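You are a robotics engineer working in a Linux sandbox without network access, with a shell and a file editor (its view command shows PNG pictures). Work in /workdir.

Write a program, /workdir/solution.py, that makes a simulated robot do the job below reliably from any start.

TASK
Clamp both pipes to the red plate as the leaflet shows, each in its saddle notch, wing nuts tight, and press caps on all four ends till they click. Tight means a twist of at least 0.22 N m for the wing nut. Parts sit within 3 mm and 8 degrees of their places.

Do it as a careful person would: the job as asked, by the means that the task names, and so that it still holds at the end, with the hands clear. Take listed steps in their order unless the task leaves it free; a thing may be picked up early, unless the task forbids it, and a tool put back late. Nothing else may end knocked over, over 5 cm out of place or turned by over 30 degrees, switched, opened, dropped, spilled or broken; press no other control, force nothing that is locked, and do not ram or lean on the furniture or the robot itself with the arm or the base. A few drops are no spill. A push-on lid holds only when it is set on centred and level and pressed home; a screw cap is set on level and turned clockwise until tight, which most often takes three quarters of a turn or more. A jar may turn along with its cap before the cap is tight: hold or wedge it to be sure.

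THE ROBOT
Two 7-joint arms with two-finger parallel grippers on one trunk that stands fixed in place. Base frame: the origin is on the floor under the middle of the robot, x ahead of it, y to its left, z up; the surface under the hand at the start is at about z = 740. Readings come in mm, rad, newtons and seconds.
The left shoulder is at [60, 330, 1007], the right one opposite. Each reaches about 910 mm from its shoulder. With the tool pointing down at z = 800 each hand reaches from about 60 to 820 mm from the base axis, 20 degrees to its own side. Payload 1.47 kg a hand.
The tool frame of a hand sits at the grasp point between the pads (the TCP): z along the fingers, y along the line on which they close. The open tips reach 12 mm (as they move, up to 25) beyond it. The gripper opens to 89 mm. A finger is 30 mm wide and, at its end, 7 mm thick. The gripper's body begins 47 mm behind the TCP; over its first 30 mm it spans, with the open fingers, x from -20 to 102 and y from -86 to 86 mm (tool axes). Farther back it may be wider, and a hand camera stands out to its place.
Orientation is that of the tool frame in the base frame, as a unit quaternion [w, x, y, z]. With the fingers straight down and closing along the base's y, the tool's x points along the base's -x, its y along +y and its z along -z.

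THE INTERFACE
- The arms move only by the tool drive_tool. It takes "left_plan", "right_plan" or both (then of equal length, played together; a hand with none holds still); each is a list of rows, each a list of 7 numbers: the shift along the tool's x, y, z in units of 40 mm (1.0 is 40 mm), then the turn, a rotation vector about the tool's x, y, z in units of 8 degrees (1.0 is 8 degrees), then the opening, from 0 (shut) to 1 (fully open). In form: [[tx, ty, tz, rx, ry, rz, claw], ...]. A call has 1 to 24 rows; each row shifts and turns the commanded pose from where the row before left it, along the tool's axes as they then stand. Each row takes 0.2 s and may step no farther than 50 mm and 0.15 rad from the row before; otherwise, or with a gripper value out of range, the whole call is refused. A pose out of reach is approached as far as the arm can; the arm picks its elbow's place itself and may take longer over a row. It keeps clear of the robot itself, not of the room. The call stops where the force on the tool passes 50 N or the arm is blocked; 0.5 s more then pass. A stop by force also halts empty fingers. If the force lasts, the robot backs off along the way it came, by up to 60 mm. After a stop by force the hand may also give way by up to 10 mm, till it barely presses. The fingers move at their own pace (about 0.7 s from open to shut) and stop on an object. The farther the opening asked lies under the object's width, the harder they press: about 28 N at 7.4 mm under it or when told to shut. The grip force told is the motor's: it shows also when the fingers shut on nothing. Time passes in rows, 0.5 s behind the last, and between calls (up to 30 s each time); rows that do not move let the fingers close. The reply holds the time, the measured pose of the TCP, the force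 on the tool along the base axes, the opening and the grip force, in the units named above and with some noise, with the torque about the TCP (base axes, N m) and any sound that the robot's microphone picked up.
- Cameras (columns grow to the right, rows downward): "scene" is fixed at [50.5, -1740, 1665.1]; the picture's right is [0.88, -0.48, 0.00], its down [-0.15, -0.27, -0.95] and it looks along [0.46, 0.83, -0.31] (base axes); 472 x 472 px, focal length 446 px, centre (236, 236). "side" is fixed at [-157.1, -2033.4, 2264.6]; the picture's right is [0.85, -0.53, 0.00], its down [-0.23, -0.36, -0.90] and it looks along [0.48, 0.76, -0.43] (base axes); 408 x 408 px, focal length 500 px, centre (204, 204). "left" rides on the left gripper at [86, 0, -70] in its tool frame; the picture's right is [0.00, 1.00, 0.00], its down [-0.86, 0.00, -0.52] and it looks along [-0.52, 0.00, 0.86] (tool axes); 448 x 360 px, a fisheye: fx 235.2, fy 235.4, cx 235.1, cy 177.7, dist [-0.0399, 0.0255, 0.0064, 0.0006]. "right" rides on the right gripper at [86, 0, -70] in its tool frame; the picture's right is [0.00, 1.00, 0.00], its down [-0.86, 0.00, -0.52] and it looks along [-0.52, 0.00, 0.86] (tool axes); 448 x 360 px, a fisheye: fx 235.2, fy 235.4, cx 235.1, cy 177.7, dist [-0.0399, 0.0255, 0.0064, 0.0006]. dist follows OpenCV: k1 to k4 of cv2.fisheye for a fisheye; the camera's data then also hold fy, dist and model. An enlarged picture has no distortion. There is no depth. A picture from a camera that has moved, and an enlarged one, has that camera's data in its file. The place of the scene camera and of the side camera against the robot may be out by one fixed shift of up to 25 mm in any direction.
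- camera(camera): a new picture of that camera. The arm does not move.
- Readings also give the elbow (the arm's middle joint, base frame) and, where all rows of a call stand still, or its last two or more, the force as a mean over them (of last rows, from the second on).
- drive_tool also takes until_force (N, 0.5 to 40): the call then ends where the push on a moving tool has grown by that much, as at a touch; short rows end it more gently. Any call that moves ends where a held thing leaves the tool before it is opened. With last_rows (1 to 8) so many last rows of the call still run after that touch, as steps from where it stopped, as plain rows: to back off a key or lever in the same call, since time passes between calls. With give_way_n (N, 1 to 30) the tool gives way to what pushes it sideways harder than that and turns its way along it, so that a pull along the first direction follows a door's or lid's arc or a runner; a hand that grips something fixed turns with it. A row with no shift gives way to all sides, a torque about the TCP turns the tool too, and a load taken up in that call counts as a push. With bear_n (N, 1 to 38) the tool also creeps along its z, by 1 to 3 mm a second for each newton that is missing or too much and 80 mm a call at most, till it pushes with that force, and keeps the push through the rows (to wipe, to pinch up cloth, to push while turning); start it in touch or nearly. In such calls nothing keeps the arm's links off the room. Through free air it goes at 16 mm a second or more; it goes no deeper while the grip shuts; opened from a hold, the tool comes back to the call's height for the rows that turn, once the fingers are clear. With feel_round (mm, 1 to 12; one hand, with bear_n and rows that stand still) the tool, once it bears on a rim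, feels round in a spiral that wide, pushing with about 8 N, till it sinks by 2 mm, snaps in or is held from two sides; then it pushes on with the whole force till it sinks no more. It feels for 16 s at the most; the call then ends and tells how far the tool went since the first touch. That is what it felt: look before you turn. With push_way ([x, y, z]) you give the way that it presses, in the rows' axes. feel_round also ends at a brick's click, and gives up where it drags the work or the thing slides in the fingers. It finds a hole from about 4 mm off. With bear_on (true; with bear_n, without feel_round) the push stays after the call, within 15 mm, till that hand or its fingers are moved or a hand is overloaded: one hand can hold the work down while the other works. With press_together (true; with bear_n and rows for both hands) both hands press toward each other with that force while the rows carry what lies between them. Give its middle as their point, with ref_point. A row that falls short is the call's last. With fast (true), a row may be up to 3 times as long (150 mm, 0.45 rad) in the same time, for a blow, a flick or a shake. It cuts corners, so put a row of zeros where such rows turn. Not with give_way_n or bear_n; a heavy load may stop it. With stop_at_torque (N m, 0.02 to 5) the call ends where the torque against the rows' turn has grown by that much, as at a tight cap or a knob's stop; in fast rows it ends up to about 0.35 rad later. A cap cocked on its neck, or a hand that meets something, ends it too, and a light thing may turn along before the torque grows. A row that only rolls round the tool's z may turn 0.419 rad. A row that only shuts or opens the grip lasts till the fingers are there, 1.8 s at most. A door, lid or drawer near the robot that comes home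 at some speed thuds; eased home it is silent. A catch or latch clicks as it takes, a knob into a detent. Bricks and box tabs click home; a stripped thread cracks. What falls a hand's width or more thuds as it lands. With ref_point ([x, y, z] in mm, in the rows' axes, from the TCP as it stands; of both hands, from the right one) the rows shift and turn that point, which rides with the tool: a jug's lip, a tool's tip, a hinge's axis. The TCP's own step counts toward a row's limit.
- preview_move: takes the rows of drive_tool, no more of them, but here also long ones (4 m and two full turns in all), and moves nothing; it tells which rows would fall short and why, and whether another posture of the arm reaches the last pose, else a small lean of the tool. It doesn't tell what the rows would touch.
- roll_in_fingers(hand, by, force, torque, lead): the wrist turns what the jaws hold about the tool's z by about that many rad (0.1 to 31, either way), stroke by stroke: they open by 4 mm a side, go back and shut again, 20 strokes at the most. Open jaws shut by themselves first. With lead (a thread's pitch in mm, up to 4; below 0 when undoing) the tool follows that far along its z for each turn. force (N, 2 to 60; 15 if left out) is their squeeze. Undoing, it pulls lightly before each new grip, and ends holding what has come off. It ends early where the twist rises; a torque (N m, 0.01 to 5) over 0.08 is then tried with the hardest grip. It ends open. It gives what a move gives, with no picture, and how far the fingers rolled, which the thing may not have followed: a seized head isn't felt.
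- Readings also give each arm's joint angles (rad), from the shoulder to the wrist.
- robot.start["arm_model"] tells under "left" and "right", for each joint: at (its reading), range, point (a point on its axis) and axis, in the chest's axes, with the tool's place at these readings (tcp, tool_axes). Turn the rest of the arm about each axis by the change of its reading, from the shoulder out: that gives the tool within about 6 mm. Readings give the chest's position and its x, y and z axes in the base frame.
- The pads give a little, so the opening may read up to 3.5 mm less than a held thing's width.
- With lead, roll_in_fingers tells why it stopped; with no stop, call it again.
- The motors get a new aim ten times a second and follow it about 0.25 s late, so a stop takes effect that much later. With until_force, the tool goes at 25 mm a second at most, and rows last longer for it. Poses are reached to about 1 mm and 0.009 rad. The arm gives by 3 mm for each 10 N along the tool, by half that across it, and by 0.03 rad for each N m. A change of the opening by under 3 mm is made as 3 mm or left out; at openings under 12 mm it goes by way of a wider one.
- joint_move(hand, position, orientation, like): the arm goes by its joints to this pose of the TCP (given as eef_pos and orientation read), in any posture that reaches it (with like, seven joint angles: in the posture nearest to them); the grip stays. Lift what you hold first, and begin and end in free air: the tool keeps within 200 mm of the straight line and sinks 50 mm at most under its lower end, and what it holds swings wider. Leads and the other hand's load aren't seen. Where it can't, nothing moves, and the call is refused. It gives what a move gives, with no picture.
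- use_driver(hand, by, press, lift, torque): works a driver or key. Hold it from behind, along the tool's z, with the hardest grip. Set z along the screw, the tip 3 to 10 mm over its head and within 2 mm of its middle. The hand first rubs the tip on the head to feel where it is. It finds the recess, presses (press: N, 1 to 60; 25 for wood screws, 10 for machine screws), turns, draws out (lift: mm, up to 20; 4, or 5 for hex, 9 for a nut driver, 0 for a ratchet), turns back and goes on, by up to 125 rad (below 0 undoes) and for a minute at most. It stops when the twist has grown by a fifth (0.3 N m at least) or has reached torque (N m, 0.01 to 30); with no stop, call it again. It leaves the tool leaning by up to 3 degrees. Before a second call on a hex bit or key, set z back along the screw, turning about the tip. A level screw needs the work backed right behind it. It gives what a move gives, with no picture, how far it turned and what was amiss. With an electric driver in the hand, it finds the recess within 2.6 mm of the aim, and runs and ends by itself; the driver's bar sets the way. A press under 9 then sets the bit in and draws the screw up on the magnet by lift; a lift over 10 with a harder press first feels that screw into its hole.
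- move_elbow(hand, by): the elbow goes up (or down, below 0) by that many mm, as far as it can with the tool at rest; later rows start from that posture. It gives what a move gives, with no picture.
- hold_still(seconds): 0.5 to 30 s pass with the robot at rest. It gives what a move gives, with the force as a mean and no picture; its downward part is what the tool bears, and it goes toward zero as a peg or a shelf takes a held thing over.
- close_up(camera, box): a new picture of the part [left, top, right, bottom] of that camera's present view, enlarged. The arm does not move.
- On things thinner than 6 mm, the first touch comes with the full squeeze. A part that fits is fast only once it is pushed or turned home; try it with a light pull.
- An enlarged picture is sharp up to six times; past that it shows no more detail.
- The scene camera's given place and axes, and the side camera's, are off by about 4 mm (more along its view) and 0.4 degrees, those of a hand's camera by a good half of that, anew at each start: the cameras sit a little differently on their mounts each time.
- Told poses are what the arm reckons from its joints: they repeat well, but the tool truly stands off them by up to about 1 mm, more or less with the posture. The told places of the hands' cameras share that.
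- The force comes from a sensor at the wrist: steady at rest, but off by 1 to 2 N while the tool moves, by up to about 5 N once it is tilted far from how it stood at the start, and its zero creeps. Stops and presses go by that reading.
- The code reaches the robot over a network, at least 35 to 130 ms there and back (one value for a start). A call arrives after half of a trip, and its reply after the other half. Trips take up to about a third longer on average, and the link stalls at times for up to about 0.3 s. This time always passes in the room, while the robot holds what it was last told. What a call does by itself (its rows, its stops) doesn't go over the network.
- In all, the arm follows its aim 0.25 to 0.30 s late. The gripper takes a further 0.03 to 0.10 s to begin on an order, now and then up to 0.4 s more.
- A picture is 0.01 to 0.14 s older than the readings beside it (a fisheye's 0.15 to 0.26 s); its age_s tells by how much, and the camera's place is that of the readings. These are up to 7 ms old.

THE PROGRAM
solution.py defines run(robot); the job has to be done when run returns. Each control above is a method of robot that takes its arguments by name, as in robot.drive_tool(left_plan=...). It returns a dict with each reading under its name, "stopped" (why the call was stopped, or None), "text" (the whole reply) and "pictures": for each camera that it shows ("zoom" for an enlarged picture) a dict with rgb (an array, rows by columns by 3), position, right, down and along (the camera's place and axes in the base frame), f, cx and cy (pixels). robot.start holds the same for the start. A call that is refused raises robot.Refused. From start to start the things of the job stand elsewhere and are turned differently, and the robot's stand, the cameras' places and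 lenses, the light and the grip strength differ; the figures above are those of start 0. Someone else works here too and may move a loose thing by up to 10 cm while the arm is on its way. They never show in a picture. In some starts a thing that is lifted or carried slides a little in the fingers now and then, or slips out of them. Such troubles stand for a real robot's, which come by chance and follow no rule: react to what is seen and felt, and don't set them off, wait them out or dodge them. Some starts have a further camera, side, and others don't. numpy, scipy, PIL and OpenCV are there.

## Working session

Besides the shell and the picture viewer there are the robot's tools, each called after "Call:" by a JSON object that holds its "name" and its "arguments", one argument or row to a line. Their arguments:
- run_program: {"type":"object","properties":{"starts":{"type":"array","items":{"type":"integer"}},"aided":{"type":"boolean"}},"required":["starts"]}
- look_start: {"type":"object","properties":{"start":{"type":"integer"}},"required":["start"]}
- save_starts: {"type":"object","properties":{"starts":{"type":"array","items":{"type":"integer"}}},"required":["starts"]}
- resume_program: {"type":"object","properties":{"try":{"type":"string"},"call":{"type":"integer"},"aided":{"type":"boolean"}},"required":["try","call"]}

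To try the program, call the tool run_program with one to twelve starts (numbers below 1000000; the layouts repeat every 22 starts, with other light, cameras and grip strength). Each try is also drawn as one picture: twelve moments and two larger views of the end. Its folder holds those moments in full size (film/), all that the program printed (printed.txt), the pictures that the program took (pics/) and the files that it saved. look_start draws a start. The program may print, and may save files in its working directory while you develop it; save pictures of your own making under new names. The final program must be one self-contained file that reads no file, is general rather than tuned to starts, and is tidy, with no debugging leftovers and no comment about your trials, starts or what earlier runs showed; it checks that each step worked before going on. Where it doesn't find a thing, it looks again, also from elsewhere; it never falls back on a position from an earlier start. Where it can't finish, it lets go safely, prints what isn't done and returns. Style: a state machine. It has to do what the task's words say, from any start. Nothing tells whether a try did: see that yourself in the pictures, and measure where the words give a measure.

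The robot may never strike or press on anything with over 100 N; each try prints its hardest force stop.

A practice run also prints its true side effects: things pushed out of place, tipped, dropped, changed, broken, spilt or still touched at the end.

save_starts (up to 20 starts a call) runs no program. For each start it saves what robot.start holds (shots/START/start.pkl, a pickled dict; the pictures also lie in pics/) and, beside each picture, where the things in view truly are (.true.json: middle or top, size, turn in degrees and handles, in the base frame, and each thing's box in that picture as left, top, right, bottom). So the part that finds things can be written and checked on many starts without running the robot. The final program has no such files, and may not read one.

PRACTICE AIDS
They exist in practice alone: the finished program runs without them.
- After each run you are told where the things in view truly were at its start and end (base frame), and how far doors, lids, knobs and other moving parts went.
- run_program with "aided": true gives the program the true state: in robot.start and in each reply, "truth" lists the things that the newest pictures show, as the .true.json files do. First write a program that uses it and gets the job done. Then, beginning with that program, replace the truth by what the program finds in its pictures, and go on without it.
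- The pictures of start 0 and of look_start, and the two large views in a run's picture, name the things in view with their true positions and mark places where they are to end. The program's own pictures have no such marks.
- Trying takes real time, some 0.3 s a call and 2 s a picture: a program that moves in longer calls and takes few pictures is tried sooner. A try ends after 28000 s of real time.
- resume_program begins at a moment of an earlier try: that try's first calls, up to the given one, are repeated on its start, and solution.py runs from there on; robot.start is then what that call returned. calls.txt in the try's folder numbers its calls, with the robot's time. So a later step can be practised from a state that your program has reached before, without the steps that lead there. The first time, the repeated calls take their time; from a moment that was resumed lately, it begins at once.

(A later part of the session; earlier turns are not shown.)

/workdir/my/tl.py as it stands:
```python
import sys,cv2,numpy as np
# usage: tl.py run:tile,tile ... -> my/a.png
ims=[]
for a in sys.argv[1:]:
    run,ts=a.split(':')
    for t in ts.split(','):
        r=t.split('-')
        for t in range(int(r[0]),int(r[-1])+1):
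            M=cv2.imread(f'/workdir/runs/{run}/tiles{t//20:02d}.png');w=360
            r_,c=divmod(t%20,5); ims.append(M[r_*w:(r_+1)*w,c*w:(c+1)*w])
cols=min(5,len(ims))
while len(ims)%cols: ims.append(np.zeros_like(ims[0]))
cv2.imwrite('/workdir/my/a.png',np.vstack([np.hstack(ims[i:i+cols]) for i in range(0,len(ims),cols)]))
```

```bash
cd /workdir; awk '/^\[513/,/^\[552/' runs/025_start1/printed.txt | cut -c1-110 | head -48; grep -B1 -A22 "start_cap" runs/025_start6/printed.txt | head -34 | cut -c1-110;  ls runs/025_start1/pics | tail -5; python3 my/tl.py 025_start1:105-107,135,137,139,252,253,254,258
```

```text
[513 t105] start_cap 
    held cap d [0.56 0.03 0.5 ] r [-0.  0.  0.] 0.75
    hexagon d [-1.77 -0.09  0.03] r [ 0. -0.  0.] 1.00
    shove [0. 0. 0.] [0. 0. 0.] 
    shove [ 3.2 -0.1 -0.3] [-0.6  0.2  0.3] 
    shove [ 3.6 -0.1 -0.7] [-6.8 -0.7  0.5] 
    shove [ 5.2  0.1 -2.5] [-9.2 -1.4 -1.4] 
    shove [ 9.3 -0.2 -1.7] [-8.2 -1.5  0. ] 
    shove [ 9.5 -0.2 -1.8] [-13.5  -3.    2.2] 
    shove [ 9.7 -0.3 -2.1] [-14.7  -2.6   2.4] 
    started d [-3.96 -0.5  -2.59] r [-0.  0. -0.]
[528 t107] press_cap 
    shove [0. 0. 0.] [0. 0. 0.] 
    shove [ 4.3 -0.5 -0.2] [-0.6 -0.4  0. ] 
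    shove [ 8.7 -0.3 -0.4] [-0.6 -0.3 -0.2] 
    shove [12.4 -0.1 -0.4] [-0.1 -0.4  0. ] 
    shove [15.9  0.2 -0.2] [-1.2 -0.4  0.3] 
    shove [0. 0. 0.] [0. 0. 0.] 
    shove [ 3.2  0.6 -0.1] [-0.7  0.  -0.2] 
    shove [ 7.5  0.3 -0.2] [-0.7 -0.2 -0.3] 
    shove [11.3  0.3 -0.3] [-0.3 -0.4 -0.2] 
    shove [15.4 -0.1 -0.2] [-0.6  0.   0. ] 
    shove [0. 0. 0.] [0. 0. 0.] 
    shove [4.1 0.3 0.2] [ 0.2 -0.4 -0.3] 
    shove [ 8.4 -0.1  0.1] [0.3 0.2 0.1] 
    shove [12.1 -0.3 -0.2] [ 0.   0.1 -0.1] 
    shove [15.6  0.4  0.3] [ 0.2 -0.3  0.1] 
press_cap: the cap does not click
[552 t107] recover 
    inspect cap 0.82
[513 t107] take cap [ 435. -428.  760.] tilt 0 [('r', 21, 14, 0.1)] > start_cap [471. -44. 783.] tilt 0
    again cap d [ 0.01  0.15 -1.03] r [ 0.   -0.    0.04] 1.00 0.86
    mouth 1.00 0.31
[516 t109] take cap [ 435. -428.  759.] tilt 0 [('r', 21, 14, 1.2)] > start_cap [471. -44. 783.] tilt 0
    again cap d [-0.02 -0.12 -0.24] r [ 0. -0.  0.] 1.00 0.84
    mouth -1.00 0.25
[522 t111] start_cap 
    held cap d [-0.18  0.04 -0.18] r [ 0.  0. -0.] 0.98
    hexagon d [0.64 0.47 0.03] r [-0. -0.  0.] 0.68
    shove [0. 0. 0.] [0. 0. 0.] 
    shove [ 0.2  0.4 -0.3] [-6.9 -2.1  0.9] 
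    shove [ 0.3  0.5 -0.3] [-12.4  -1.7   3.3] 
    shove [ 0.3  0.5 -0.3] [-14.8  -2.2   4.4] 
    started d [-15.13  -0.93  -2.27] r [0. 0. 0.]
start_cap: the cap does not go onto the pipe
[535 t113] recover 
[535 t113] set_down 
    left 3.73
    inspect cap 0.99
[547 t114] take cap [416.  -1. 755.] tilt 0 [('l', 21, 14, 0.0)] > start_cap [471. -44. 784.] tilt 0
    again cap d [-0.07 -0.14 -1.83] r [-0.   -0.    0.05] 1.00 0.99
    mouth 1.00 0.27
[550 t116] take cap [416.  -1. 753.] tilt 0 [('l', 21, 14, 0.0)] > start_cap [471. -44. 784.] tilt 0
    again cap d [-0.08  0.02 -0.45] r [-0.   -0.   -0.03] 1.00 0.95
    mouth -1.00 0.26
[556 t118] start_cap 
    held cap d [-0.5  -0.11 -0.52] r [0. 0. 0.] 0.89
    hexagon d [1.11 0.54 0.03] r [ 0. -0. -0.] 0.67
    short [-2.25 -1.4  -1.86] 0.48 [-4.4  0.5  0.1] [-0.08  0.72  0.97  1.9  -0.74  0.94 -1.89]
    shove [0. 0. 0.] [0. 0. 0.] 
    shove [0.1 0.  0.1] [-5.5  2.2  2.4] 
    shove [ 0.3 -0.2  0. ] [-12.    4.2   4.3] 
    shove [ 0.4 -0.2  0. ] [-13.7   4.1   3. ] 
924_zoom.png
925_zoom.json
925_zoom.png
950_zoom.json
950_zoom.png
```

View /workdir/my/a.png

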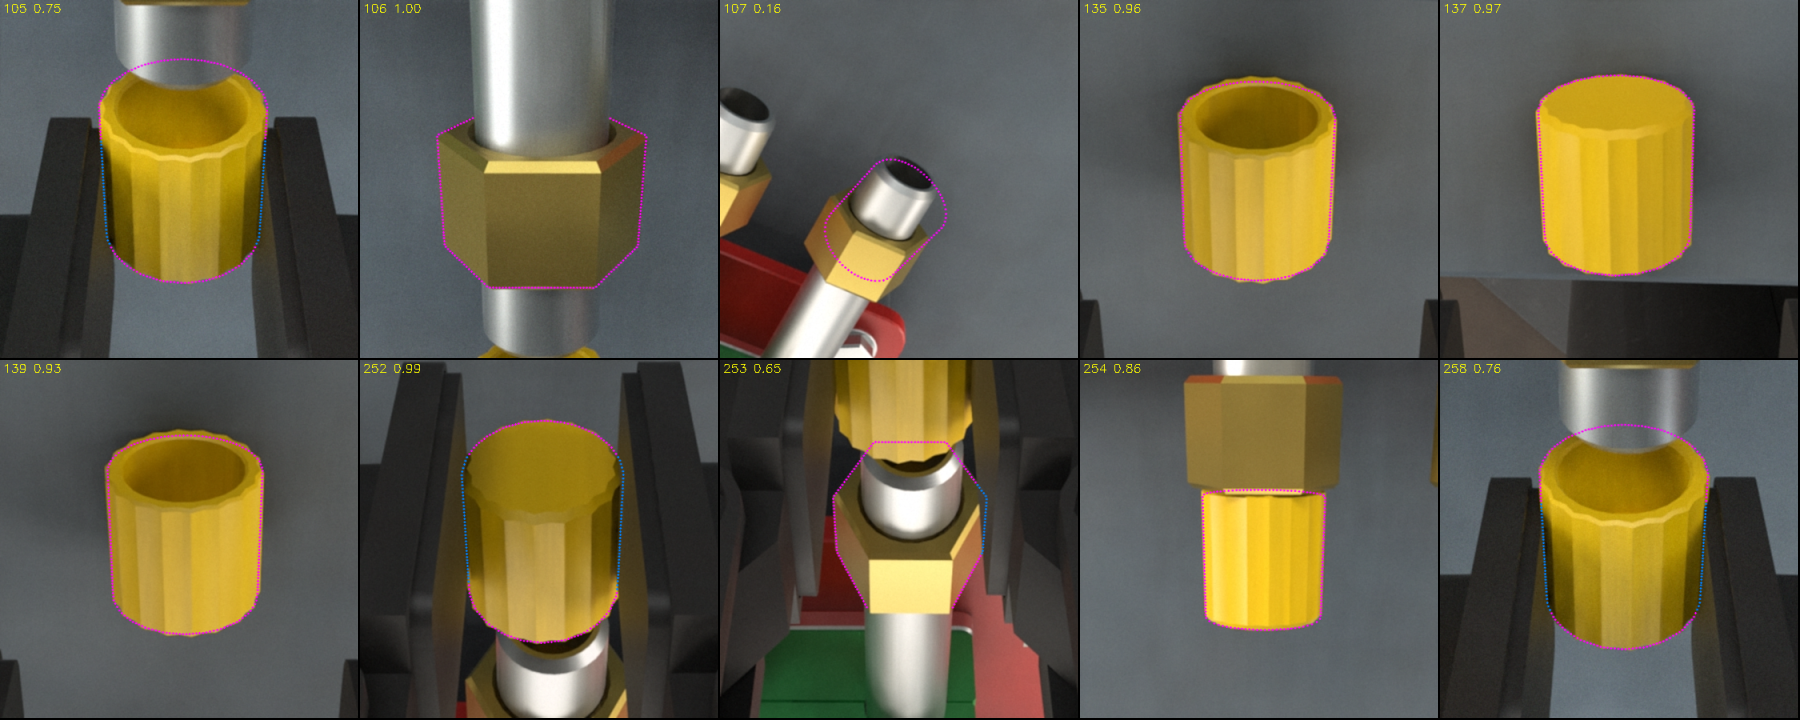

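```bash
cd /workdir; ls; ls src my; wc -l src/*.py; cat src/a_head.py
```

```text
my
pics
runs
shots
solution.py
src
start0
my:
a.png
b.png
c.png
cal0.npy
cal1.py
cal2.py
cal3.npy
cal3.py
cal4.npy
cal4.py
col.py
e1.py
e2.py
e3.py
e4.py
e5.py
ed.py
fit.py
g1.py
g2.py
g3.py
g4.py
g5.py
geo.py
lay.png
lay.py
lib.py
mk.sh
mont.py
r1.py
r2.py
r3.py
r4.py
r5.py
r6.py
src_024
t.py
tl.py

src:
a_head.py
b_vision.py
c_arm.py
d_kinds.py
dev.py
e_bench.py
f_plan.py
g_job.py
off.py
t.py
t2.py
t3.py
t4.py
t5.py
t6.py
t7.py
x1.py
x2.py
x3.py
x4.py
x5.py
x6.py
x7.py
   284 src/a_head.py
   304 src/b_vision.py
   205 src/c_arm.py
   397 src/d_kinds.py
   136 src/dev.py
   275 src/e_bench.py
   146 src/f_plan.py
   442 src/g_job.py
    12 src/off.py
    21 src/t.py
    14 src/t2.py
    22 src/t3.py
     8 src/t4.py
    20 src/t5.py
    18 src/t6.py
     6 src/t7.py
    17 src/x1.py
    55 src/x2.py
    38 src/x3.py
    25 src/x4.py
     3 src/x5.py
     5 src/x6.py
    27 src/x7.py
  2480 total
"""Clamp two U-pipes to the red plate and cap their ends.

Lengths are in mm, angles in rad, and poses are 4 x 4 matrices in the base frame.
Parts are spotted by colour in the pictures of the hand cameras and measured by
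fitting their outlines. A state machine takes the leaflet's steps in order and
checks each one before it goes on.
"""
import contextlib
import itertools
from collections import namedtuple

import cv2
import numpy as np
from scipy import fft, ndimage
from scipy.optimize import least_squares
from scipy.spatial import ConvexHull, cKDTree
from scipy.spatial.transform import Rotation

DEG = np.pi / 180


class Trouble(Exception):
    """A step did not go as planned; the message says what was noticed."""


# ---------------------------------------------------------------- poses

def shift(x=0.0, y=0.0, z=0.0):
    pose = np.eye(4)
    pose[:3, 3] = x, y, z
    return pose


def turn(x=0.0, y=0.0, z=0.0):
    pose = np.eye(4)
    pose[:3, :3] = Rotation.from_rotvec([x, y, z]).as_matrix()
    return pose


def inv(pose):
    return np.linalg.inv(pose)


def at(pose):
    return pose[:3, 3]


def rotvec(pose):
    return Rotation.from_matrix(pose[:3, :3]).as_rotvec()


def carry(pose, points):
    return np.asarray(points, float) @ pose[:3, :3].T + at(pose)


def nudge(pose, by):
    """The pose shifted by by[:3] and turned about its own origin by by[3:], in the outer axes."""
    return shift(*(at(pose) + by[:3])) @ turn(*by[3:]) @ shift(*-at(pose)) @ pose


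def raised(pose, height):
    return shift(z=height) @ pose


def at_height(pose, z):
    return raised(pose, z - at(pose)[2])


def norm(vector):
    return float(np.linalg.norm(vector))


def wrap(angle):
    return (angle + np.pi) % (2 * np.pi) - np.pi


def heading(pose):
    """The turn about the vertical, as told by the pose's y axis."""
    return np.arctan2(-pose[0, 1], pose[1, 1])


def tilt(pose):
    """The angle between the pose's z axis and the vertical."""
    return np.arccos(np.clip(pose[2, 2], -1, 1))


def gap(a, b):
    """The distance and the angle between two poses."""
    return norm(at(a) - at(b)), norm(rotvec(inv(a) @ b))


DOWN = turn(y=np.pi)


def upright(position, yaw):
    """A tool pose with the fingers straight down; at yaw 0 the camera is on the robot's side."""
    return shift(*position) @ turn(z=yaw) @ DOWN


# ---------------------------------------------------------------- shapes

class Shape:
    """A union of convex solids that stands out by one colour, except where the hiders cross its outline."""

    def __init__(self, colour, solids, hiders=()):
        self.colour = colour
        self.solids = solids
        self.hiders = list(hiders)
        self.corners = np.vstack(solids)

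    def moved(self, pose):
        return Shape(self.colour, *([carry(pose, solid) for solid in group] for group in (self.solids, self.hiders)))


def corners(shapes, pose=np.eye(4)):
    return carry(pose, np.vstack([shape.corners for shape in shapes]))


def wireframe(solids):
    """Points a few mm apart on the edges and faces of convex solids."""
    lines = []
    for solid in solids:
        edges = {tuple(sorted(pair)) for face in ConvexHull(solid).simplices for pair in itertools.combinations(face, 2)}
        lines += [np.linspace(solid[a], solid[b], int(norm(solid[a] - solid[b]) / 4) + 2) for a, b in edges]
    points = np.vstack(lines)
    return points[np.unique(np.round(points / 1.5), axis=0, return_index=True)[1]]


def block(xs, ys, zs):
    return np.array(list(itertools.product(xs, ys, zs)), float)


def slab(half_x, half_y, low, high):
    return block((-half_x, half_x), (-half_y, half_y), (low, high))


def grid(xs, ys, z, pitch):
    """Points that cover a level rectangle."""
    return block(*(np.linspace(*span, int(np.ptp(span) / pitch) + 2) for span in (xs, ys)), (z,))


def ring(radius, z=0.0, sides=24):
    angles = np.arange(sides) * 2 * np.pi / sides
    return np.c_[radius * np.sin(angles), radius * np.cos(angles), np.full(sides, z)]


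def rod(radius, low, high, sides=24):
    return np.r_[ring(radius, low, sides), ring(radius, high, sides)]


ALONG_X = turn(y=np.pi / 2)

# The plate's frame lies in the middle of its top, with x away from the robot.
PLATE_HEIGHT = 26.0
PAD_TOP = 2.85
STACK_TOP = 35.5
STUD_TOP = 49.0
STUDS = [shift(-47.1, 85.1), shift(-47.1, -85.1)]
PLATE = [Shape('red', [slab(87.6, 135.1, -6, 0)]),
         Shape('not red', [carry(stud, slab(16.7, 35.5, 0, PAD_TOP)) for stud in STUDS]
               + [slab(8.4, 38.4, 0, 0.1) + (-57.2, 0, 0)])]
PLATE_EDGES = wireframe([solid for shape in PLATE for solid in shape.solids]
                        + [carry(stud, rod(4, 0, STUD_TOP, 8)) for stud in STUDS]
                        + [block(xs, (-15, 15), (0, 19)) for xs in ((4, 14), (32, 54), (72, 84))]
                        + [rod(9, -PLATE_HEIGHT, 7, 8) + corner for corner in block((-73, 73), (-121, 121), (0,))])
PLATE_CLOUD = np.r_[PLATE_EDGES, grid((-87.6, 87.6), (-135.1, 135.1), 0, 6)]

# A saddle's, a cover's and a nut's frame lies in the middle of its underside, with y along it.
SADDLE_HEIGHT = 13.6
NOTCH_HEIGHT = 14.0
COVER_HEIGHT = 4.5


def saddle_shape():
    arc = np.linspace(0.05, np.pi - 0.05, 7)
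    top = [(-33.85, SADDLE_HEIGHT)]
    for middle in (-20.1, 20.1):
        top += zip(middle - 8.26 * np.cos(arc), NOTCH_HEIGHT - 8.26 * np.sin(arc))
    top.append((33.85, SADDLE_HEIGHT))
    return Shape('green', [np.array([(x, y, z) for x in (-15.1, 15.1) for y, z in (a, b, (a[0], 0), (b[0], 0))])
                           for a, b in zip(top, top[1:])])


def nut_shape():
    wing = [(6.8, 11.2), (7.45, 2.8), (10.9, 3.4), (17.8, 9.95), (19.3, 15.1), (17.9, 19.5), (14.2, 20), (10.7, 17.2)]
    wings = [np.array([(x, side * y, z) for x in (-2.2, 2.2) for y, z in wing]) for side in (1, -1)]
    return Shape('yellow', [np.r_[ring(8.4), ring(7.3, 11.2)]] + wings)


def pipe_path(half_span, depth, bend):
    """Points (x, y, heading) on a pipe's centre line; its frame lies between the two hexagons."""
    half = [(-20.5, -half_span, 0.0)]
    half += [(depth - bend + bend * np.sin(a), bend - half_span - bend * np.cos(a), a)
             for a in np.linspace(0, np.pi / 2, 7)]
    return half + [(x, -y, np.pi - a) for x, y, a in half[::-1]]


HEXAGON = Shape('yellow', [carry(ALONG_X, rod(12.7, -7.5, 7.5, 6))], [carry(ALONG_X, rod(8, 7.5, 60))])


def pipe_shapes(half_span, depth, bend):
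    rings = [carry(shift(x, y) @ turn(z=a) @ ALONG_X, ring(8, 0, 16)) for x, y, a in pipe_path(half_span, depth, bend)]
    left, right = (HEXAGON.moved(shift(y=y)) for y in (half_span, -half_span))
    return [Shape('yellow', left.solids + right.solids, left.hiders + right.hiders),
            Shape('steel', [np.r_[a, b] for a, b in zip(rings, rings[1:])])]


# ---------------------------------------------------------------- the gripper

FULL_OPENING = 88.9
CAMERA_TILT = np.arcsin(0.5172)
MOUNT = shift(85.8, 0, -69.9) @ turn(y=-CAMERA_TILT) @ turn(z=np.pi / 2)


def tip_reach(opening):
    """How far the fingertips reach beyond the TCP."""
    return np.sqrt(55 ** 2 - (opening / 2 - 9) ** 2) - 30


def both_sides(boxes):
    boxes = np.array(boxes, float)
    return np.r_[boxes, np.sort(boxes * (1, -1, 1), axis=1)]


def finger_boxes(opening):
    """The two fingers as they look: boxes (low corner, high corner) in the tool frame."""
    tip, face = tip_reach(opening) - 1.9, opening / 2
    return both_sides([[(-13.9, face, tip - 36), (13.9, face + 1, tip)],
                       [(-16.4, face + 1, tip - 38), (16.4, face + 7, tip - 1)],
                       [(-8.1, face + 1, tip - 38), (8.1, face + 14.1, tip - 9.75)]])


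def finger_shape(opening):
    return Shape('dark', [block(*box.T) for box in finger_boxes(opening)])


def sight_boxes(opening):
    """What of the gripper stands in the camera's view: fingers, links and palm."""
    tip, face = tip_reach(opening), opening / 2
    links = both_sides([[(-17, face, tip - 56), (17, face + 24, tip - 38)],
                        [(-12, face + 5, -90), (12, face + 42, tip - 54)]])
    return np.r_[finger_boxes(opening), links, [[(-26, -56, -80), (32, 56, -46)]]]


def hand_boxes(opening):
    """All of the hand that may touch things: also the fingertips, body, camera, plug and wrist."""
    tip, face = tip_reach(opening), opening / 2
    return np.r_[sight_boxes(opening), both_sides([[(-15, face, tip - 10), (15, face + 7, tip)]]),
                 [[(-38, -50, -190), (38, 50, -80)], [(30, -22, -135), (112, 22, -47)],
                  [(-60, -17, -122), (-30, 17, -79)], [(-55, -55, -300), (55, 55, -185)]]]


def clearance(tool, opening, obstacles):
    """The least distance between the hand and the obstacle points; below 0 where they overlap."""
    points, least = carry(inv(tool), obstacles), 20.0
    points = points[(np.abs(points - (25, 0, -135)) < (110, 110, 185)).all(axis=1)]
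    for low, high in hand_boxes(opening):
        outside = np.maximum(low - points, points - high)
        outside = outside[outside.max(axis=1) < least]
        if len(outside):
            depth = outside.max(axis=1)
            least = min(least, np.where(depth > 0, np.linalg.norm(np.maximum(outside, 0), axis=1), depth).min())
    return least


def lowest(tool, opening):
    """The height of the hand's lowest point."""
    low, high = hand_boxes(opening).transpose(1, 0, 2) * tool[2, :3]
    return at(tool)[2] + np.minimum(low, high).sum(axis=1).min()


# The tool's pose in the frame of the part, and the part's width between the pads.
Grip = namedtuple('Grip', 'tool width cost')


def grasp(point, yaw, width, depth, offset=0.0, lean=0.0, cost=0.0):
    """A grip from above on a point, with the fingertips that deep below it.

    The point lies offset toward the camera from the pads' middle, and a lean lifts the camera.
    """
    x = offset - 13 * np.sin(lean)
    z = tip_reach(width) - (depth - (x + 15 * np.sign(lean)) * np.sin(lean)) / np.cos(lean)
    tool = upright(point, yaw) @ turn(y=lean) @ shift(-x, 0, -z)
    return Grip(tool, width, cost + abs(lean) / (8 * DEG))
```

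```bash
cd /workdir; cat src/b_vision.py
```

```text
# ---------------------------------------------------------------- pictures

class View:
    """A picture of a hand camera, with the hand's pose and opening at that moment."""

    def __init__(self, picture, arm):
        self.arm = arm
        self.opening = arm.opening
        self.rgb = np.asarray(picture['rgb'])
        self.size = np.array(self.rgb.shape[1::-1])
        self.focal = np.array([picture['f'], picture.get('fy', picture['f'])])
        self.centre = np.array([picture['cx'] - 0.3, picture['cy'] - 0.4])
        self.bend = picture['dist'] if picture.get('model') == 'fisheye' else None
        u, _, vt = np.linalg.svd(np.c_[picture['right'], picture['down'], picture['along']])
        told = shift(*picture['position'])
        told[:3, :3] = u @ vt
        self.tool = told @ inv(MOUNT)
        self.layers = {}

    @property
    def pose(self):
        return self.tool @ self.arm.mount

    def pixels(self, points):
        """Where points given in the camera's frame show in the picture."""
        off_axis = np.maximum(np.hypot(points[:, 0], points[:, 1]), 1e-9)
        if self.bend is None:
            radius = off_axis / np.maximum(points[:, 2], 1e-3)
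        else:
            angle = np.arctan2(off_axis, points[:, 2])
            radius = angle * np.polyval([*self.bend[::-1], 1], angle ** 2)
        return self.centre + self.focal * points[:, :2] * (radius / off_axis)[:, None]

    def project(self, points):
        return self.pixels(carry(inv(self.pose), points))

    def shows(self, points, margin=3.0):
        """Which points lie in the picture and are not hidden by the gripper, grown by margin."""
        uv = self.project(points)
        seen = ((uv > 3) & (uv < self.size - 4)).all(axis=1)
        eye = at(self.arm.mount)
        rays = carry(inv(self.tool), points) - eye
        rays[rays == 0] = 1e-9
        for low, high in sight_boxes(self.opening):
            a, b = (low - margin - eye) / rays, (high + margin - eye) / rays
            enter, leave = np.minimum(a, b).max(axis=1), np.maximum(a, b).min(axis=1)
            seen &= (enter > leave) | (enter > 1) | (leave < 0)
        return seen

    def layer(self, colour):
        """How strongly each pixel shows the colour, in units of the table's brightness."""
        if colour not in self.layers:
            red, green, blue = cv2.split(self.balanced())
            strength = {'red': lambda: np.maximum(red - np.maximum(green, blue), 0),
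                        'not red': lambda: -self.layer('red'),
                        'green': lambda: np.maximum(green - np.maximum(red, blue), 0),
                        'yellow': lambda: np.maximum(np.minimum(red, green) - blue, 0),
                        'any': lambda: cv2.merge([red, green, blue]),
                        'steel': lambda: np.minimum(np.minimum(red, green), blue),
                        'light': lambda: np.maximum(np.maximum(red, green), blue),
                        'dark': lambda: -self.layer('light')}
            self.layers[colour] = strength[colour]()
        return self.layers[colour]

    def balanced(self):
        if 'all' not in self.layers:
            self.layers['all'] = cv2.GaussianBlur(self.rgb.astype(np.float32), (0, 0), 0.8) / self.arm.grey
        return self.layers['all']

    def mask(self, colour):
        """How surely each pixel has the colour, from 0 to 1."""
        light = self.layer('light') + 0.05
        if colour == 'paper':
            return ramp(self.balanced()[..., 0], 0.9, 1.5) * ramp(self.layer('steel') / light, 0.6, 0.75)
        if colour == 'plain':
            return 1 - np.maximum.reduce([self.mask(other) for other in ('red', 'green', 'yellow')])
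        low, high = {'red': (0.33, 0.48), 'green': (0.12, 0.25), 'yellow': (0.12, 0.25), 'cap': (0.45, 0.6)}[colour]
        return ramp(self.layer('yellow' if colour == 'cap' else colour) / light, low, high)


def along_sight(view, points, level):
    """Where the view's lines of sight through the points meet the level."""
    eye = at(view.pose)
    return eye + (points - eye) * (level - eye[2]) / (points[..., 2:] - eye[2])


def ramp(values, zero, one):
    return np.clip((values - zero) / (one - zero), 0, 1)


def sample(image, uv):
    return ndimage.map_coordinates(image, [uv[..., 1], uv[..., 0]], order=1, mode='nearest')


def silhouette(view, shape, seen):
    """Points on the shape's outline, in its own frame, and their outward normals in the picture.

    seen is the shape's pose in the camera's frame.
    """
    covered = np.zeros(view.rgb.shape[:2], np.uint8)
    points, normals = [np.zeros((0, 3))], [np.zeros((0, 2))]
    for number, solid in enumerate(shape.solids + shape.hiders):
        uv = np.clip(view.pixels(carry(seen, solid)), -3000, 3000)
        hull = cv2.convexHull(uv.astype(np.float32), clockwise=False, returnPoints=False)[:, 0]
        cv2.fillConvexPoly(covered, np.round(uv[hull] * 16).astype(np.int32), 1, shift=4)
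        for a, b in zip(hull, np.roll(hull, -1)):
            along = uv[b] - uv[a]
            length = norm(along)
            if length > 1 and number < len(shape.solids):
                count = max(1, int(length / 4))
                share = (np.arange(count)[:, None] + 0.5) / count
                points.append(solid[a] * (1 - share) + solid[b] * share)
                normals.append(np.tile([along[1] / length, -along[0] / length], (count, 1)))
    points, normals = np.vstack(points), np.vstack(normals)
    outside = view.pixels(carry(seen, points)) + 2 * normals
    keep = ((outside > 3) & (outside < view.size - 4)).all(axis=1) & (sample(covered, outside) == 0)
    return points[keep], normals[keep]


def find_edges(image, uv, normals, reach):
    """For each point, where along its normal the image falls (a colour image: changes) most, and by how much."""
    steps = np.arange(-reach - 2, reach + 2.01, 0.5)
    line = uv[:, None] + steps[:, None] * normals[:, None]
    profiles = np.array([sample(channel, line) for channel in cv2.split(image)])
    falls = profiles[..., :-6] - profiles[..., 6:]
    fall = falls[0] if len(falls) == 1 else np.abs(falls).mean(axis=0)
    best = fall[:, 1:-1].argmax(axis=1) + 1
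    before, peak, after = (fall[np.arange(len(uv)), best + k] for k in (-1, 0, 1))
    fine = np.clip(0.5 * (before - after) / np.minimum(before - 2 * peak + after, -1e-9), -1, 1)
    return steps[best + 3] + 0.5 * fine, peak


def align(sightings, placing, slack, reaches, within=0.6):
    """Find the parameters x that lay the outlines of shapes on the edges in pictures.

    sightings lists (view, shape), and placing(x) gives each shape's pose in its camera's frame.
    x starts at 0 and is held there within about slack; reaches are the mm searched in each round.
    Returns x and the share of the visible outline that lies on an edge.
    """
    slack = np.asarray(slack, float)
    x = np.zeros(len(slack))

    def match(reach):
        found = []
        for (view, shape), seen in zip(sightings, placing(x)):
            points, normals = silhouette(view, shape, seen)
            if shape.colour == 'dark':
                keep = points[:, 2] > shape.corners[:, 2].max() - 27
            else:
                keep = view.shows(carry(view.pose @ seen, points), 0.7)
            points, normals = points[keep], normals[keep]
            uv = view.pixels(carry(seen, points))
            grain = carry(seen, points)[:, 2] / view.focal[0]
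            span = max(1.5, reach / np.median(grain)) if keep.any() else 1.5
            offsets, contrast = find_edges(view.layer(shape.colour), uv, normals, min(span, 60))
            found.append((points, normals, uv + offsets[:, None] * normals, grain, contrast > 0.05))
        return found

    def misses(values, found):
        return np.concatenate([(((view.pixels(carry(seen, points)) - edges) * normals).sum(axis=1) * grain)
                               for (view, _), seen, (points, normals, edges, grain, _)
                               in zip(sightings, placing(values), found)])

    for reach in reaches:
        found = match(reach)
        clear = np.concatenate([entry[4] for entry in found])
        if clear.sum() < 12:
            return x, 0.0
        spread = max(0.25, reach / 4)
        weight = np.sqrt(40 * len(sightings) / clear.sum()) / spread

        def cost(scaled):
            miss = misses(scaled * slack, found)[clear] / spread
            return np.r_[np.sign(miss) * np.sqrt(np.log1p(miss ** 2)) * weight * spread, scaled]

        x = least_squares(cost, x / slack, diff_step=None, max_nfev=12).x * slack
    found = match(2.5 * within)
    clear = np.concatenate([entry[4] for entry in found])
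    near = np.maximum(within, 1.2 * np.concatenate([entry[3] for entry in found]))
    return x, float(np.mean(clear & (np.abs(misses(x, found)) < near))) if len(clear) > 12 else 0.0


def fit(shapes, views, guess, slack, reaches=(6, 3, 1.5, 1), axes=np.eye(4)):
    """The pose near guess at which shapes match the views, and how well they do (0 to 1).

    slack is the doubt in its shift and turn along the given axes.
    """
    sightings = list(itertools.product(views, shapes))
    cameras = [inv(view.pose) for view, _ in sightings]
    local = inv(axes) @ guess

    def placing(x):
        pose = axes @ nudge(local, x)
        return [camera @ pose for camera in cameras]

    x, support = align(sightings, placing, slack, reaches)
    return axes @ nudge(local, x), support


def agreement(shapes, view, pose, within=0.6):
    """The share of the shapes' outline, in that very pose, that lies within so many mm of an edge."""
    return align([(view, shape) for shape in shapes], lambda x: [inv(view.pose) @ pose] * len(shapes), (), (), within)[1]


class Plan:
    """A view redrawn as a map of one level, seen from above; rows run along x, columns along y."""

    def __init__(self, view, level, low, high, cell):
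        self.view, self.level, self.low, self.cell = view, level, np.asarray(low, float), cell
        xs, ys = np.meshgrid(np.arange(low[0], high[0], cell), np.arange(low[1], high[1], cell), indexing='ij')
        self.points = np.stack([xs, ys, np.full(xs.shape, level)], axis=-1)
        flat = self.points.reshape(-1, 3)
        self.uv = view.project(flat).reshape(*xs.shape, 2).astype(np.float32)
        sight = at(view.pose) - flat
        steep = np.hypot(sight[:, 0], sight[:, 1]) < 1.45 * sight[:, 2]
        self.valid = (view.shows(flat) & steep).reshape(xs.shape)

    def redraw(self, image):
        return cv2.remap(image, self.uv, None, cv2.INTER_LINEAR)

    def mask(self, colour):
        return self.redraw(self.view.mask(colour)) * self.valid

    def free_of(self, points):
        """Where the plan shows none of the points."""
        cells = np.round((along_sight(self.view, points, self.level)[:, :2] - self.low) / self.cell).astype(int)
        covered = np.zeros(self.valid.shape, bool)
        covered[tuple(cells[((cells >= 0) & (cells < covered.shape)).all(axis=1)].T)] = True
        return self.valid & ~ndimage.maximum_filter(covered, 2 * round(3 / self.cell) + 1)

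    def largest(self, mask):
        """The points of the mask's largest patch."""
        labels, count = ndimage.label(mask)
        return self.points[labels == 1 + np.bincount(labels.ravel(), minlength=2)[1:].argmax()]


def stamp(view, shapes, pose, middle, cell, size):
    """How the shapes in that pose show in a plan of the view, so many cells wide, round the point middle."""
    inside = np.zeros((size, size), np.uint8)
    for solid in (solid for shape in shapes for solid in shape.solids):
        flat = (along_sight(view, carry(pose, solid), middle[2]) - middle)[:, 1::-1] / cell + size // 2
        cv2.fillConvexPoly(inside, cv2.convexHull(np.round(flat * 16).astype(np.int32)), 1, shift=4)
    return inside.astype(np.float32)


def recognise(view, colour, near, radius, shapes, rest, yaws, cell=1.0):
    """Lay the shapes, resting in the pose rest turned by each yaw, over the colour around near.

    rest has its true height. Returns the best score (1 is a perfect match) and its pose.
    """
    level = corners(shapes, rest)[:, 2].mean()
    half = int(np.abs(corners(shapes, rest) - (0, 0, level)).max() * 1.3 / cell + 8)
    plan = Plan(view, level, near[:2] - radius - half * cell, near[:2] + radius + half * cell, cell)
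    mask = plan.mask(colour).astype(np.float32)
    best = (-1.0, None)
    for yaw in yaws:
        inside = stamp(view, shapes, shift(*near[:2]) @ turn(z=yaw) @ rest, np.r_[near[:2], level], cell, 2 * half + 1)
        around = cv2.dilate(inside, np.ones((7, 7), np.uint8)) - inside
        score = cv2.matchTemplate(mask, inside / inside.sum() - around / around.sum(), cv2.TM_CCORR)
        row, column = np.unravel_index(score.argmax(), score.shape)
        if score.max() > best[0]:
            best = (float(score.max()), shift(*plan.points[row + half, column + half, :2]) @ turn(z=yaw) @ rest)
    return best


def edge_field(image):
    """An image's edges as complex numbers with twice their angle; a clear edge has a size of nearly 1."""
    slopes = np.atleast_3d(cv2.Sobel(image, cv2.CV_32F, 1, 0) + 1j * cv2.Sobel(image, cv2.CV_32F, 0, 1))
    field = (slopes ** 2).mean(axis=2)
    return field / (np.abs(field) + 0.06)


def attitudes(step, most_tilt=np.pi):
    """Turns that cover all ways in which a part may lie, but for half turns about its own z."""
    return [turn(z=swing) @ turn(y=slant) @ turn(z=spin - swing)
            for slant in np.arange(0, most_tilt + 0.01, step)
            for swing in np.linspace(0, 2 * np.pi, max(1, round(2 * np.pi * np.sin(slant) / step)), endpoint=False)
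            for spin in np.arange(0, np.pi - 0.01, step / 2)]


def hunt(views, shapes, colour, near, radius, levels, turns, known, size):
    """For each turn, the place near a point where the shapes best explain the colour and the edges in all views.

    Edges on the known points do not count. Returns scores and poses, best first.
    """
    middle = corners(shapes).mean(axis=0)
    half = radius + 1.15 * np.linalg.norm(corners(shapes) - middle, axis=1).max()
    cell = 2 * half / size
    plans = [[Plan(view, level, near[:2] - half, near[:2] + half - cell / 2, cell) for view in views] for level in levels]
    clues = fft.fft2(np.complex64([[(edge_field(plan.redraw(plan.view.layer(shapes[0].colour))) * plan.free_of(known),
                                     plan.mask(colour)) for plan in row] for row in plans]))
    inner = np.linalg.norm(plans[0][0].points[..., :2] - near[:2], axis=-1) <= radius
    found = []
    for attitude in turns:
        insides = [stamp(view, shapes, shift(*near) @ attitude @ shift(*-middle), near, cell, size) for view in views]
        patterns = np.complex64([(edge_field(inside), inside) for inside in insides])
        patterns *= np.float32((0.6, 0.4))[:, None, None] / np.abs(patterns).sum(axis=(2, 3), keepdims=True) / len(views)
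        spectra = fft.fft2(fft.ifftshift(patterns, axes=(2, 3))).conj()
        scores = fft.ifft2(np.einsum('lvfij,vfij->lij', clues, spectra)).real * inner
        level, row, column = np.unravel_index(scores.argmax(), scores.shape)
        found.append((float(scores.max()), shift(*plans[level][0].points[row, column]) @ attitude @ shift(*-middle)))
    return sorted(found, key=lambda entry: -entry[0])
```

```bash
cd /workdir; cat src/c_arm.py
```

```text
# ---------------------------------------------------------------- an arm

class Arm:
    """One arm with its gripper and camera; aim is the pose that it was last sent to."""

    def __init__(self, robot, name):
        self.robot, self.name = robot, name
        self.side = 1 if name == 'left' else -1
        self.shoulder = np.array([60.0, self.side * 330.0])
        self.home = upright((380, self.side * 430, 1000), np.pi)
        self.reply = robot.start
        self.aim = self.measured()
        self.claw = 1.0
        self.mount = MOUNT
        self.grey = np.full(3, 110, np.float32)
        self.lens = View(robot.start['pictures'][name], self)
        self.plate = None
        self.parked = False
        self.snapped = False    # whether a snap has been heard
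        self.partner = None     # the other arm, while it holds the same part and follows every move

    def reading(self, what):
        return np.asarray(self.reply[f'{self.name}_{what}'], float)

    @property
    def opening(self):
        return float(self.reading('width'))

    @property
    def table(self):
        return at(self.plate)[2] - PLATE_HEIGHT

    def measured(self):
        pose = shift(*self.reading('eef_pos'))
        pose[:3, :3] = Rotation.from_quat(np.roll(self.reading('orientation'), -1)).as_matrix()
        return pose

    def posture(self, pose):
        """The tool's lean (a level rotation vector) and its yaw, unwrapped round the wrist's middle."""
        axis = np.cross([0, 0, -1], pose[:3, 2])
        lean = axis / max(norm(axis), 1e-9) * np.arccos(np.clip(-pose[2, 2], -1, 1))
        middle = self.easy_yaw(carry(pose, (0, 0, -250)))
        return lean, middle + wrap(heading(turn(*-lean) @ pose) - middle)

    def easy_yaw(self, point):
        """The yaw at which the wrist is in the middle of its travel."""
        x, y = point[:2] - self.shoulder
        return np.pi + np.arctan2(y, x)

    def twist(self, pose):
        return self.posture(pose)[1] - self.easy_yaw(carry(pose, (0, 0, -250)))

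    def strain(self, pose):
        """How near the pose lies to the limits of the arm's reach and the wrist's travel; 1 is at a limit."""
        wrist = carry(pose, (0, 0, -250))
        reach = norm(wrist - (*self.shoulder, 1007))
        return max((reach - 595) / 100, (330 - reach) / 100, (abs(self.twist(pose)) / DEG - 90) / 60, 0)

    def within_reach(self, pose):
        """The pose, drawn toward the shoulder as far as it takes."""
        while self.strain(pose) > 0.8 and norm(at(pose)[:2] - self.shoulder) > 450:
            pose = shift(*0.01 * (self.shoulder - at(pose)[:2])) @ pose
        return pose

    def figures(self, pose):
        return np.r_[at(pose), np.hstack(self.posture(pose))]

    def between(self, start, goal, count):
        """So many poses that lead evenly from start to goal, the way round that the wrist can go."""
        return [shift(*q[:3]) @ turn(*q[3:6]) @ turn(z=q[6]) @ DOWN
                for q in np.linspace(self.figures(start), self.figures(goal), count + 1)[1:]]

    def path(self, goals, step, start=None):
        """Poses from the aim, or another start, through the goals, each within one row of the one before."""
        poses = [self.aim if start is None else start]
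        for goal in goals:
            way = self.figures(goal) - self.figures(poses[-1])
            swing = (norm(way[3:6]) + abs(way[6])) / (0.05 if self.partner else 0.14)
            poses += self.between(poses[-1], goal, int(max(norm(way[:3]) / step, swing)) + 1)
        return poses

    def rows(self, poses):
        steps = [inv(a) @ b for a, b in zip(poses, poses[1:])]
        return [[*map(float, at(step) / 40), *map(float, rotvec(step) / (8 * DEG)), self.claw] for step in steps]

    def follow(self, poses, **options):
        """Drive along poses that begin at the aim. Returns whether it got through without a stop."""
        paths = {self: poses}
        if self.partner:
            paths[self.partner] = [pose @ inv(self.aim) @ self.partner.aim for pose in poses]
        for first in range(0, len(poses) - 1, 24):
            legs = {arm: path[first:first + 25] for arm, path in paths.items()}
            reply = self.robot.drive_tool(**{f'{arm.name}_plan': arm.rows(leg) for arm, leg in legs.items()}, **options)
            for arm, leg in legs.items():
                arm.reply, arm.parked = reply, False
                arm.aim = arm.measured() if reply['stopped'] else leg[-1]
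            self.snapped |= any(sound in str(reply.get('heard')) for sound in ('snap', 'click'))
            if reply['stopped']:
                return False
        return True

    def move(self, *goals, step=45.0, opening=None):
        """Go through free air."""
        if opening is not None:
            self.claw = min(1.0, opening / FULL_OPENING)
        arms = list(filter(None, (self, self.partner)))
        for way in (goals, goals[-1:]):
            if not self.follow(self.path(way, step) + [goals[-1]] * 2):
                raise Trouble(f'the {self.name} arm was stopped: {self.reply["stopped"]}')
            if all([arm.arrived() for arm in arms]):
                return
            dev_note('short', at(self.aim) - at(goals[-1]), gap(self.aim, goals[-1])[1] / DEG, self.reading('contact_force'), self.reading('joint angles'))
        raise Trouble(f'the {self.name} arm fell short by {gap(self.aim, goals[-1])[0]:.0f} mm')

    def arrived(self):
        """Whether the tool is at its aim; if not, the aim becomes the pose that it has reached."""
        if gap(self.aim, self.measured())[0] > 2:
            self.rest()
        distance, angle = gap(self.aim, self.measured())
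        if distance > 3 or angle > 2 * DEG:
            self.aim = self.measured()
            return False
        return True

    def roll(self, angle, step=0.41, **options):
        """Turn about the tool's z, clockwise as seen from above. Returns whether it got through without a stop."""
        start, count = self.aim, int(abs(angle) / step) + 1
        return self.follow([start @ turn(z=part) for part in np.linspace(0, angle, count + 1)], **options)

    def reaches(self, *goals):
        """Whether the arm could go through the goals from where it stands."""
        reply = self.robot.preview_move(**{f'{self.name}_plan': self.rows([self.aim] + [
            pose for start, goal in zip((self.aim, *goals), goals) for pose in self.between(start, goal, 4)])})
        dev_note('preview', reply) if 'fall short' in str(reply) else None
        return f'{self.name} hand would fall short' not in reply

    def feel(self, way, force, step=2.0):
        """Move by way until the push grows by force. Returns the part of the way that is left."""
        start, way = self.aim, np.asarray(way, float)
        if self.follow(self.path([shift(*way) @ start], step), until_force=force):
            return 0.0
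        gone = (at(self.aim) - at(start)) @ way / norm(way)
        self.aim = shift(*(way * gone / norm(way))) @ start
        return norm(way) - gone

    def press(self, force, **options):
        """Let the tool creep on until it pushes with that force."""
        self.follow([self.aim] * 3, bear_n=force, **options)
        dev_note('press', self.reply['text'].split('chest axes')[1].split('\n')[1:])
        self.aim = self.measured()

    def shove(self, way, force, reach):
        """Push along way, yielding to the sides, until the force or reach is used up. Returns whether it ended in a snap."""
        self.rest()
        start, zero, self.snapped = at(self.measured()), self.reading('contact_force'), False
        for _ in range(20):
            felt = self.reading('contact_force') - zero
            push = -felt @ way
            dev_note('shove', at(self.measured()) - start, felt, self.reply.get('heard', ''))
            if self.snapped or push > force or (at(self.measured()) - start) @ way > reach:
                break
            step = way * min(4.0, 1 + 0.4 * (force - push)) + 0.2 * (felt + push * way)
            if not self.follow(self.path([shift(*step) @ self.aim], 1.5)):
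                break
        self.follow(self.path([shift(*(at(self.measured()) - at(self.aim))) @ self.aim], 8))
        return self.snapped

    def grip(self, opening):
        """Drive the fingers to the opening, or until they hold something; returns the opening read."""
        self.claw = min(1.0, opening / FULL_OPENING)
        self.follow([self.aim] * 2)
        return self.opening

    def rest(self, seconds=0.5):
        self.reply = self.robot.hold_still(seconds=seconds)

    def holds(self, width, doubt=0.0):
        """Whether the fingers press on something that wide."""
        return self.reading('grasp_force') > 6 and max(1.5, width - 4 - doubt) < self.opening < width + 2.5 + doubt

    def unwind(self):
        """Go home by the joints, into a posture from which the whole table is reached."""
        self.reply = self.robot.joint_move(hand=self.name, position=at(self.home).tolist(), orientation=[0, 1, 0, 0],
                                           like=[0, -0.34, 0, 2.35, 0, 1.14, 0])
        self.aim, self.parked = self.measured(), True

    def look(self):
        return self.noted(self.robot.camera(camera=self.name)['pictures'][self.name])

    def zoom(self, points, margin=8.0):
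        """An enlarged picture of the points and so many mm around them."""
        seen = carry(inv(self.aim @ self.mount), points)
        uv = self.lens.pixels(seen)
        half = max(np.ptp(uv, axis=0).max() / 2 + margin * self.lens.focal[0] / norm(seen.mean(axis=0)), 38)
        middle = np.clip((uv.min(axis=0) + uv.max(axis=0)) / 2, 0, self.lens.size)
        box = np.r_[np.maximum(middle - half, 0), np.minimum(middle + half, self.lens.size)]
        return self.noted(self.robot.close_up(camera=self.name, box=[int(v) for v in box])['pictures']['zoom'])

    def noted(self, picture):
        """A picture tells the tool's pose finely, so the aim is drawn toward it."""
        view = View(picture, self)
        self.aim = nudge(self.aim, 0.5 * np.r_[at(view.tool) - at(self.aim), rotvec(view.tool @ inv(self.aim))])
        return view
```

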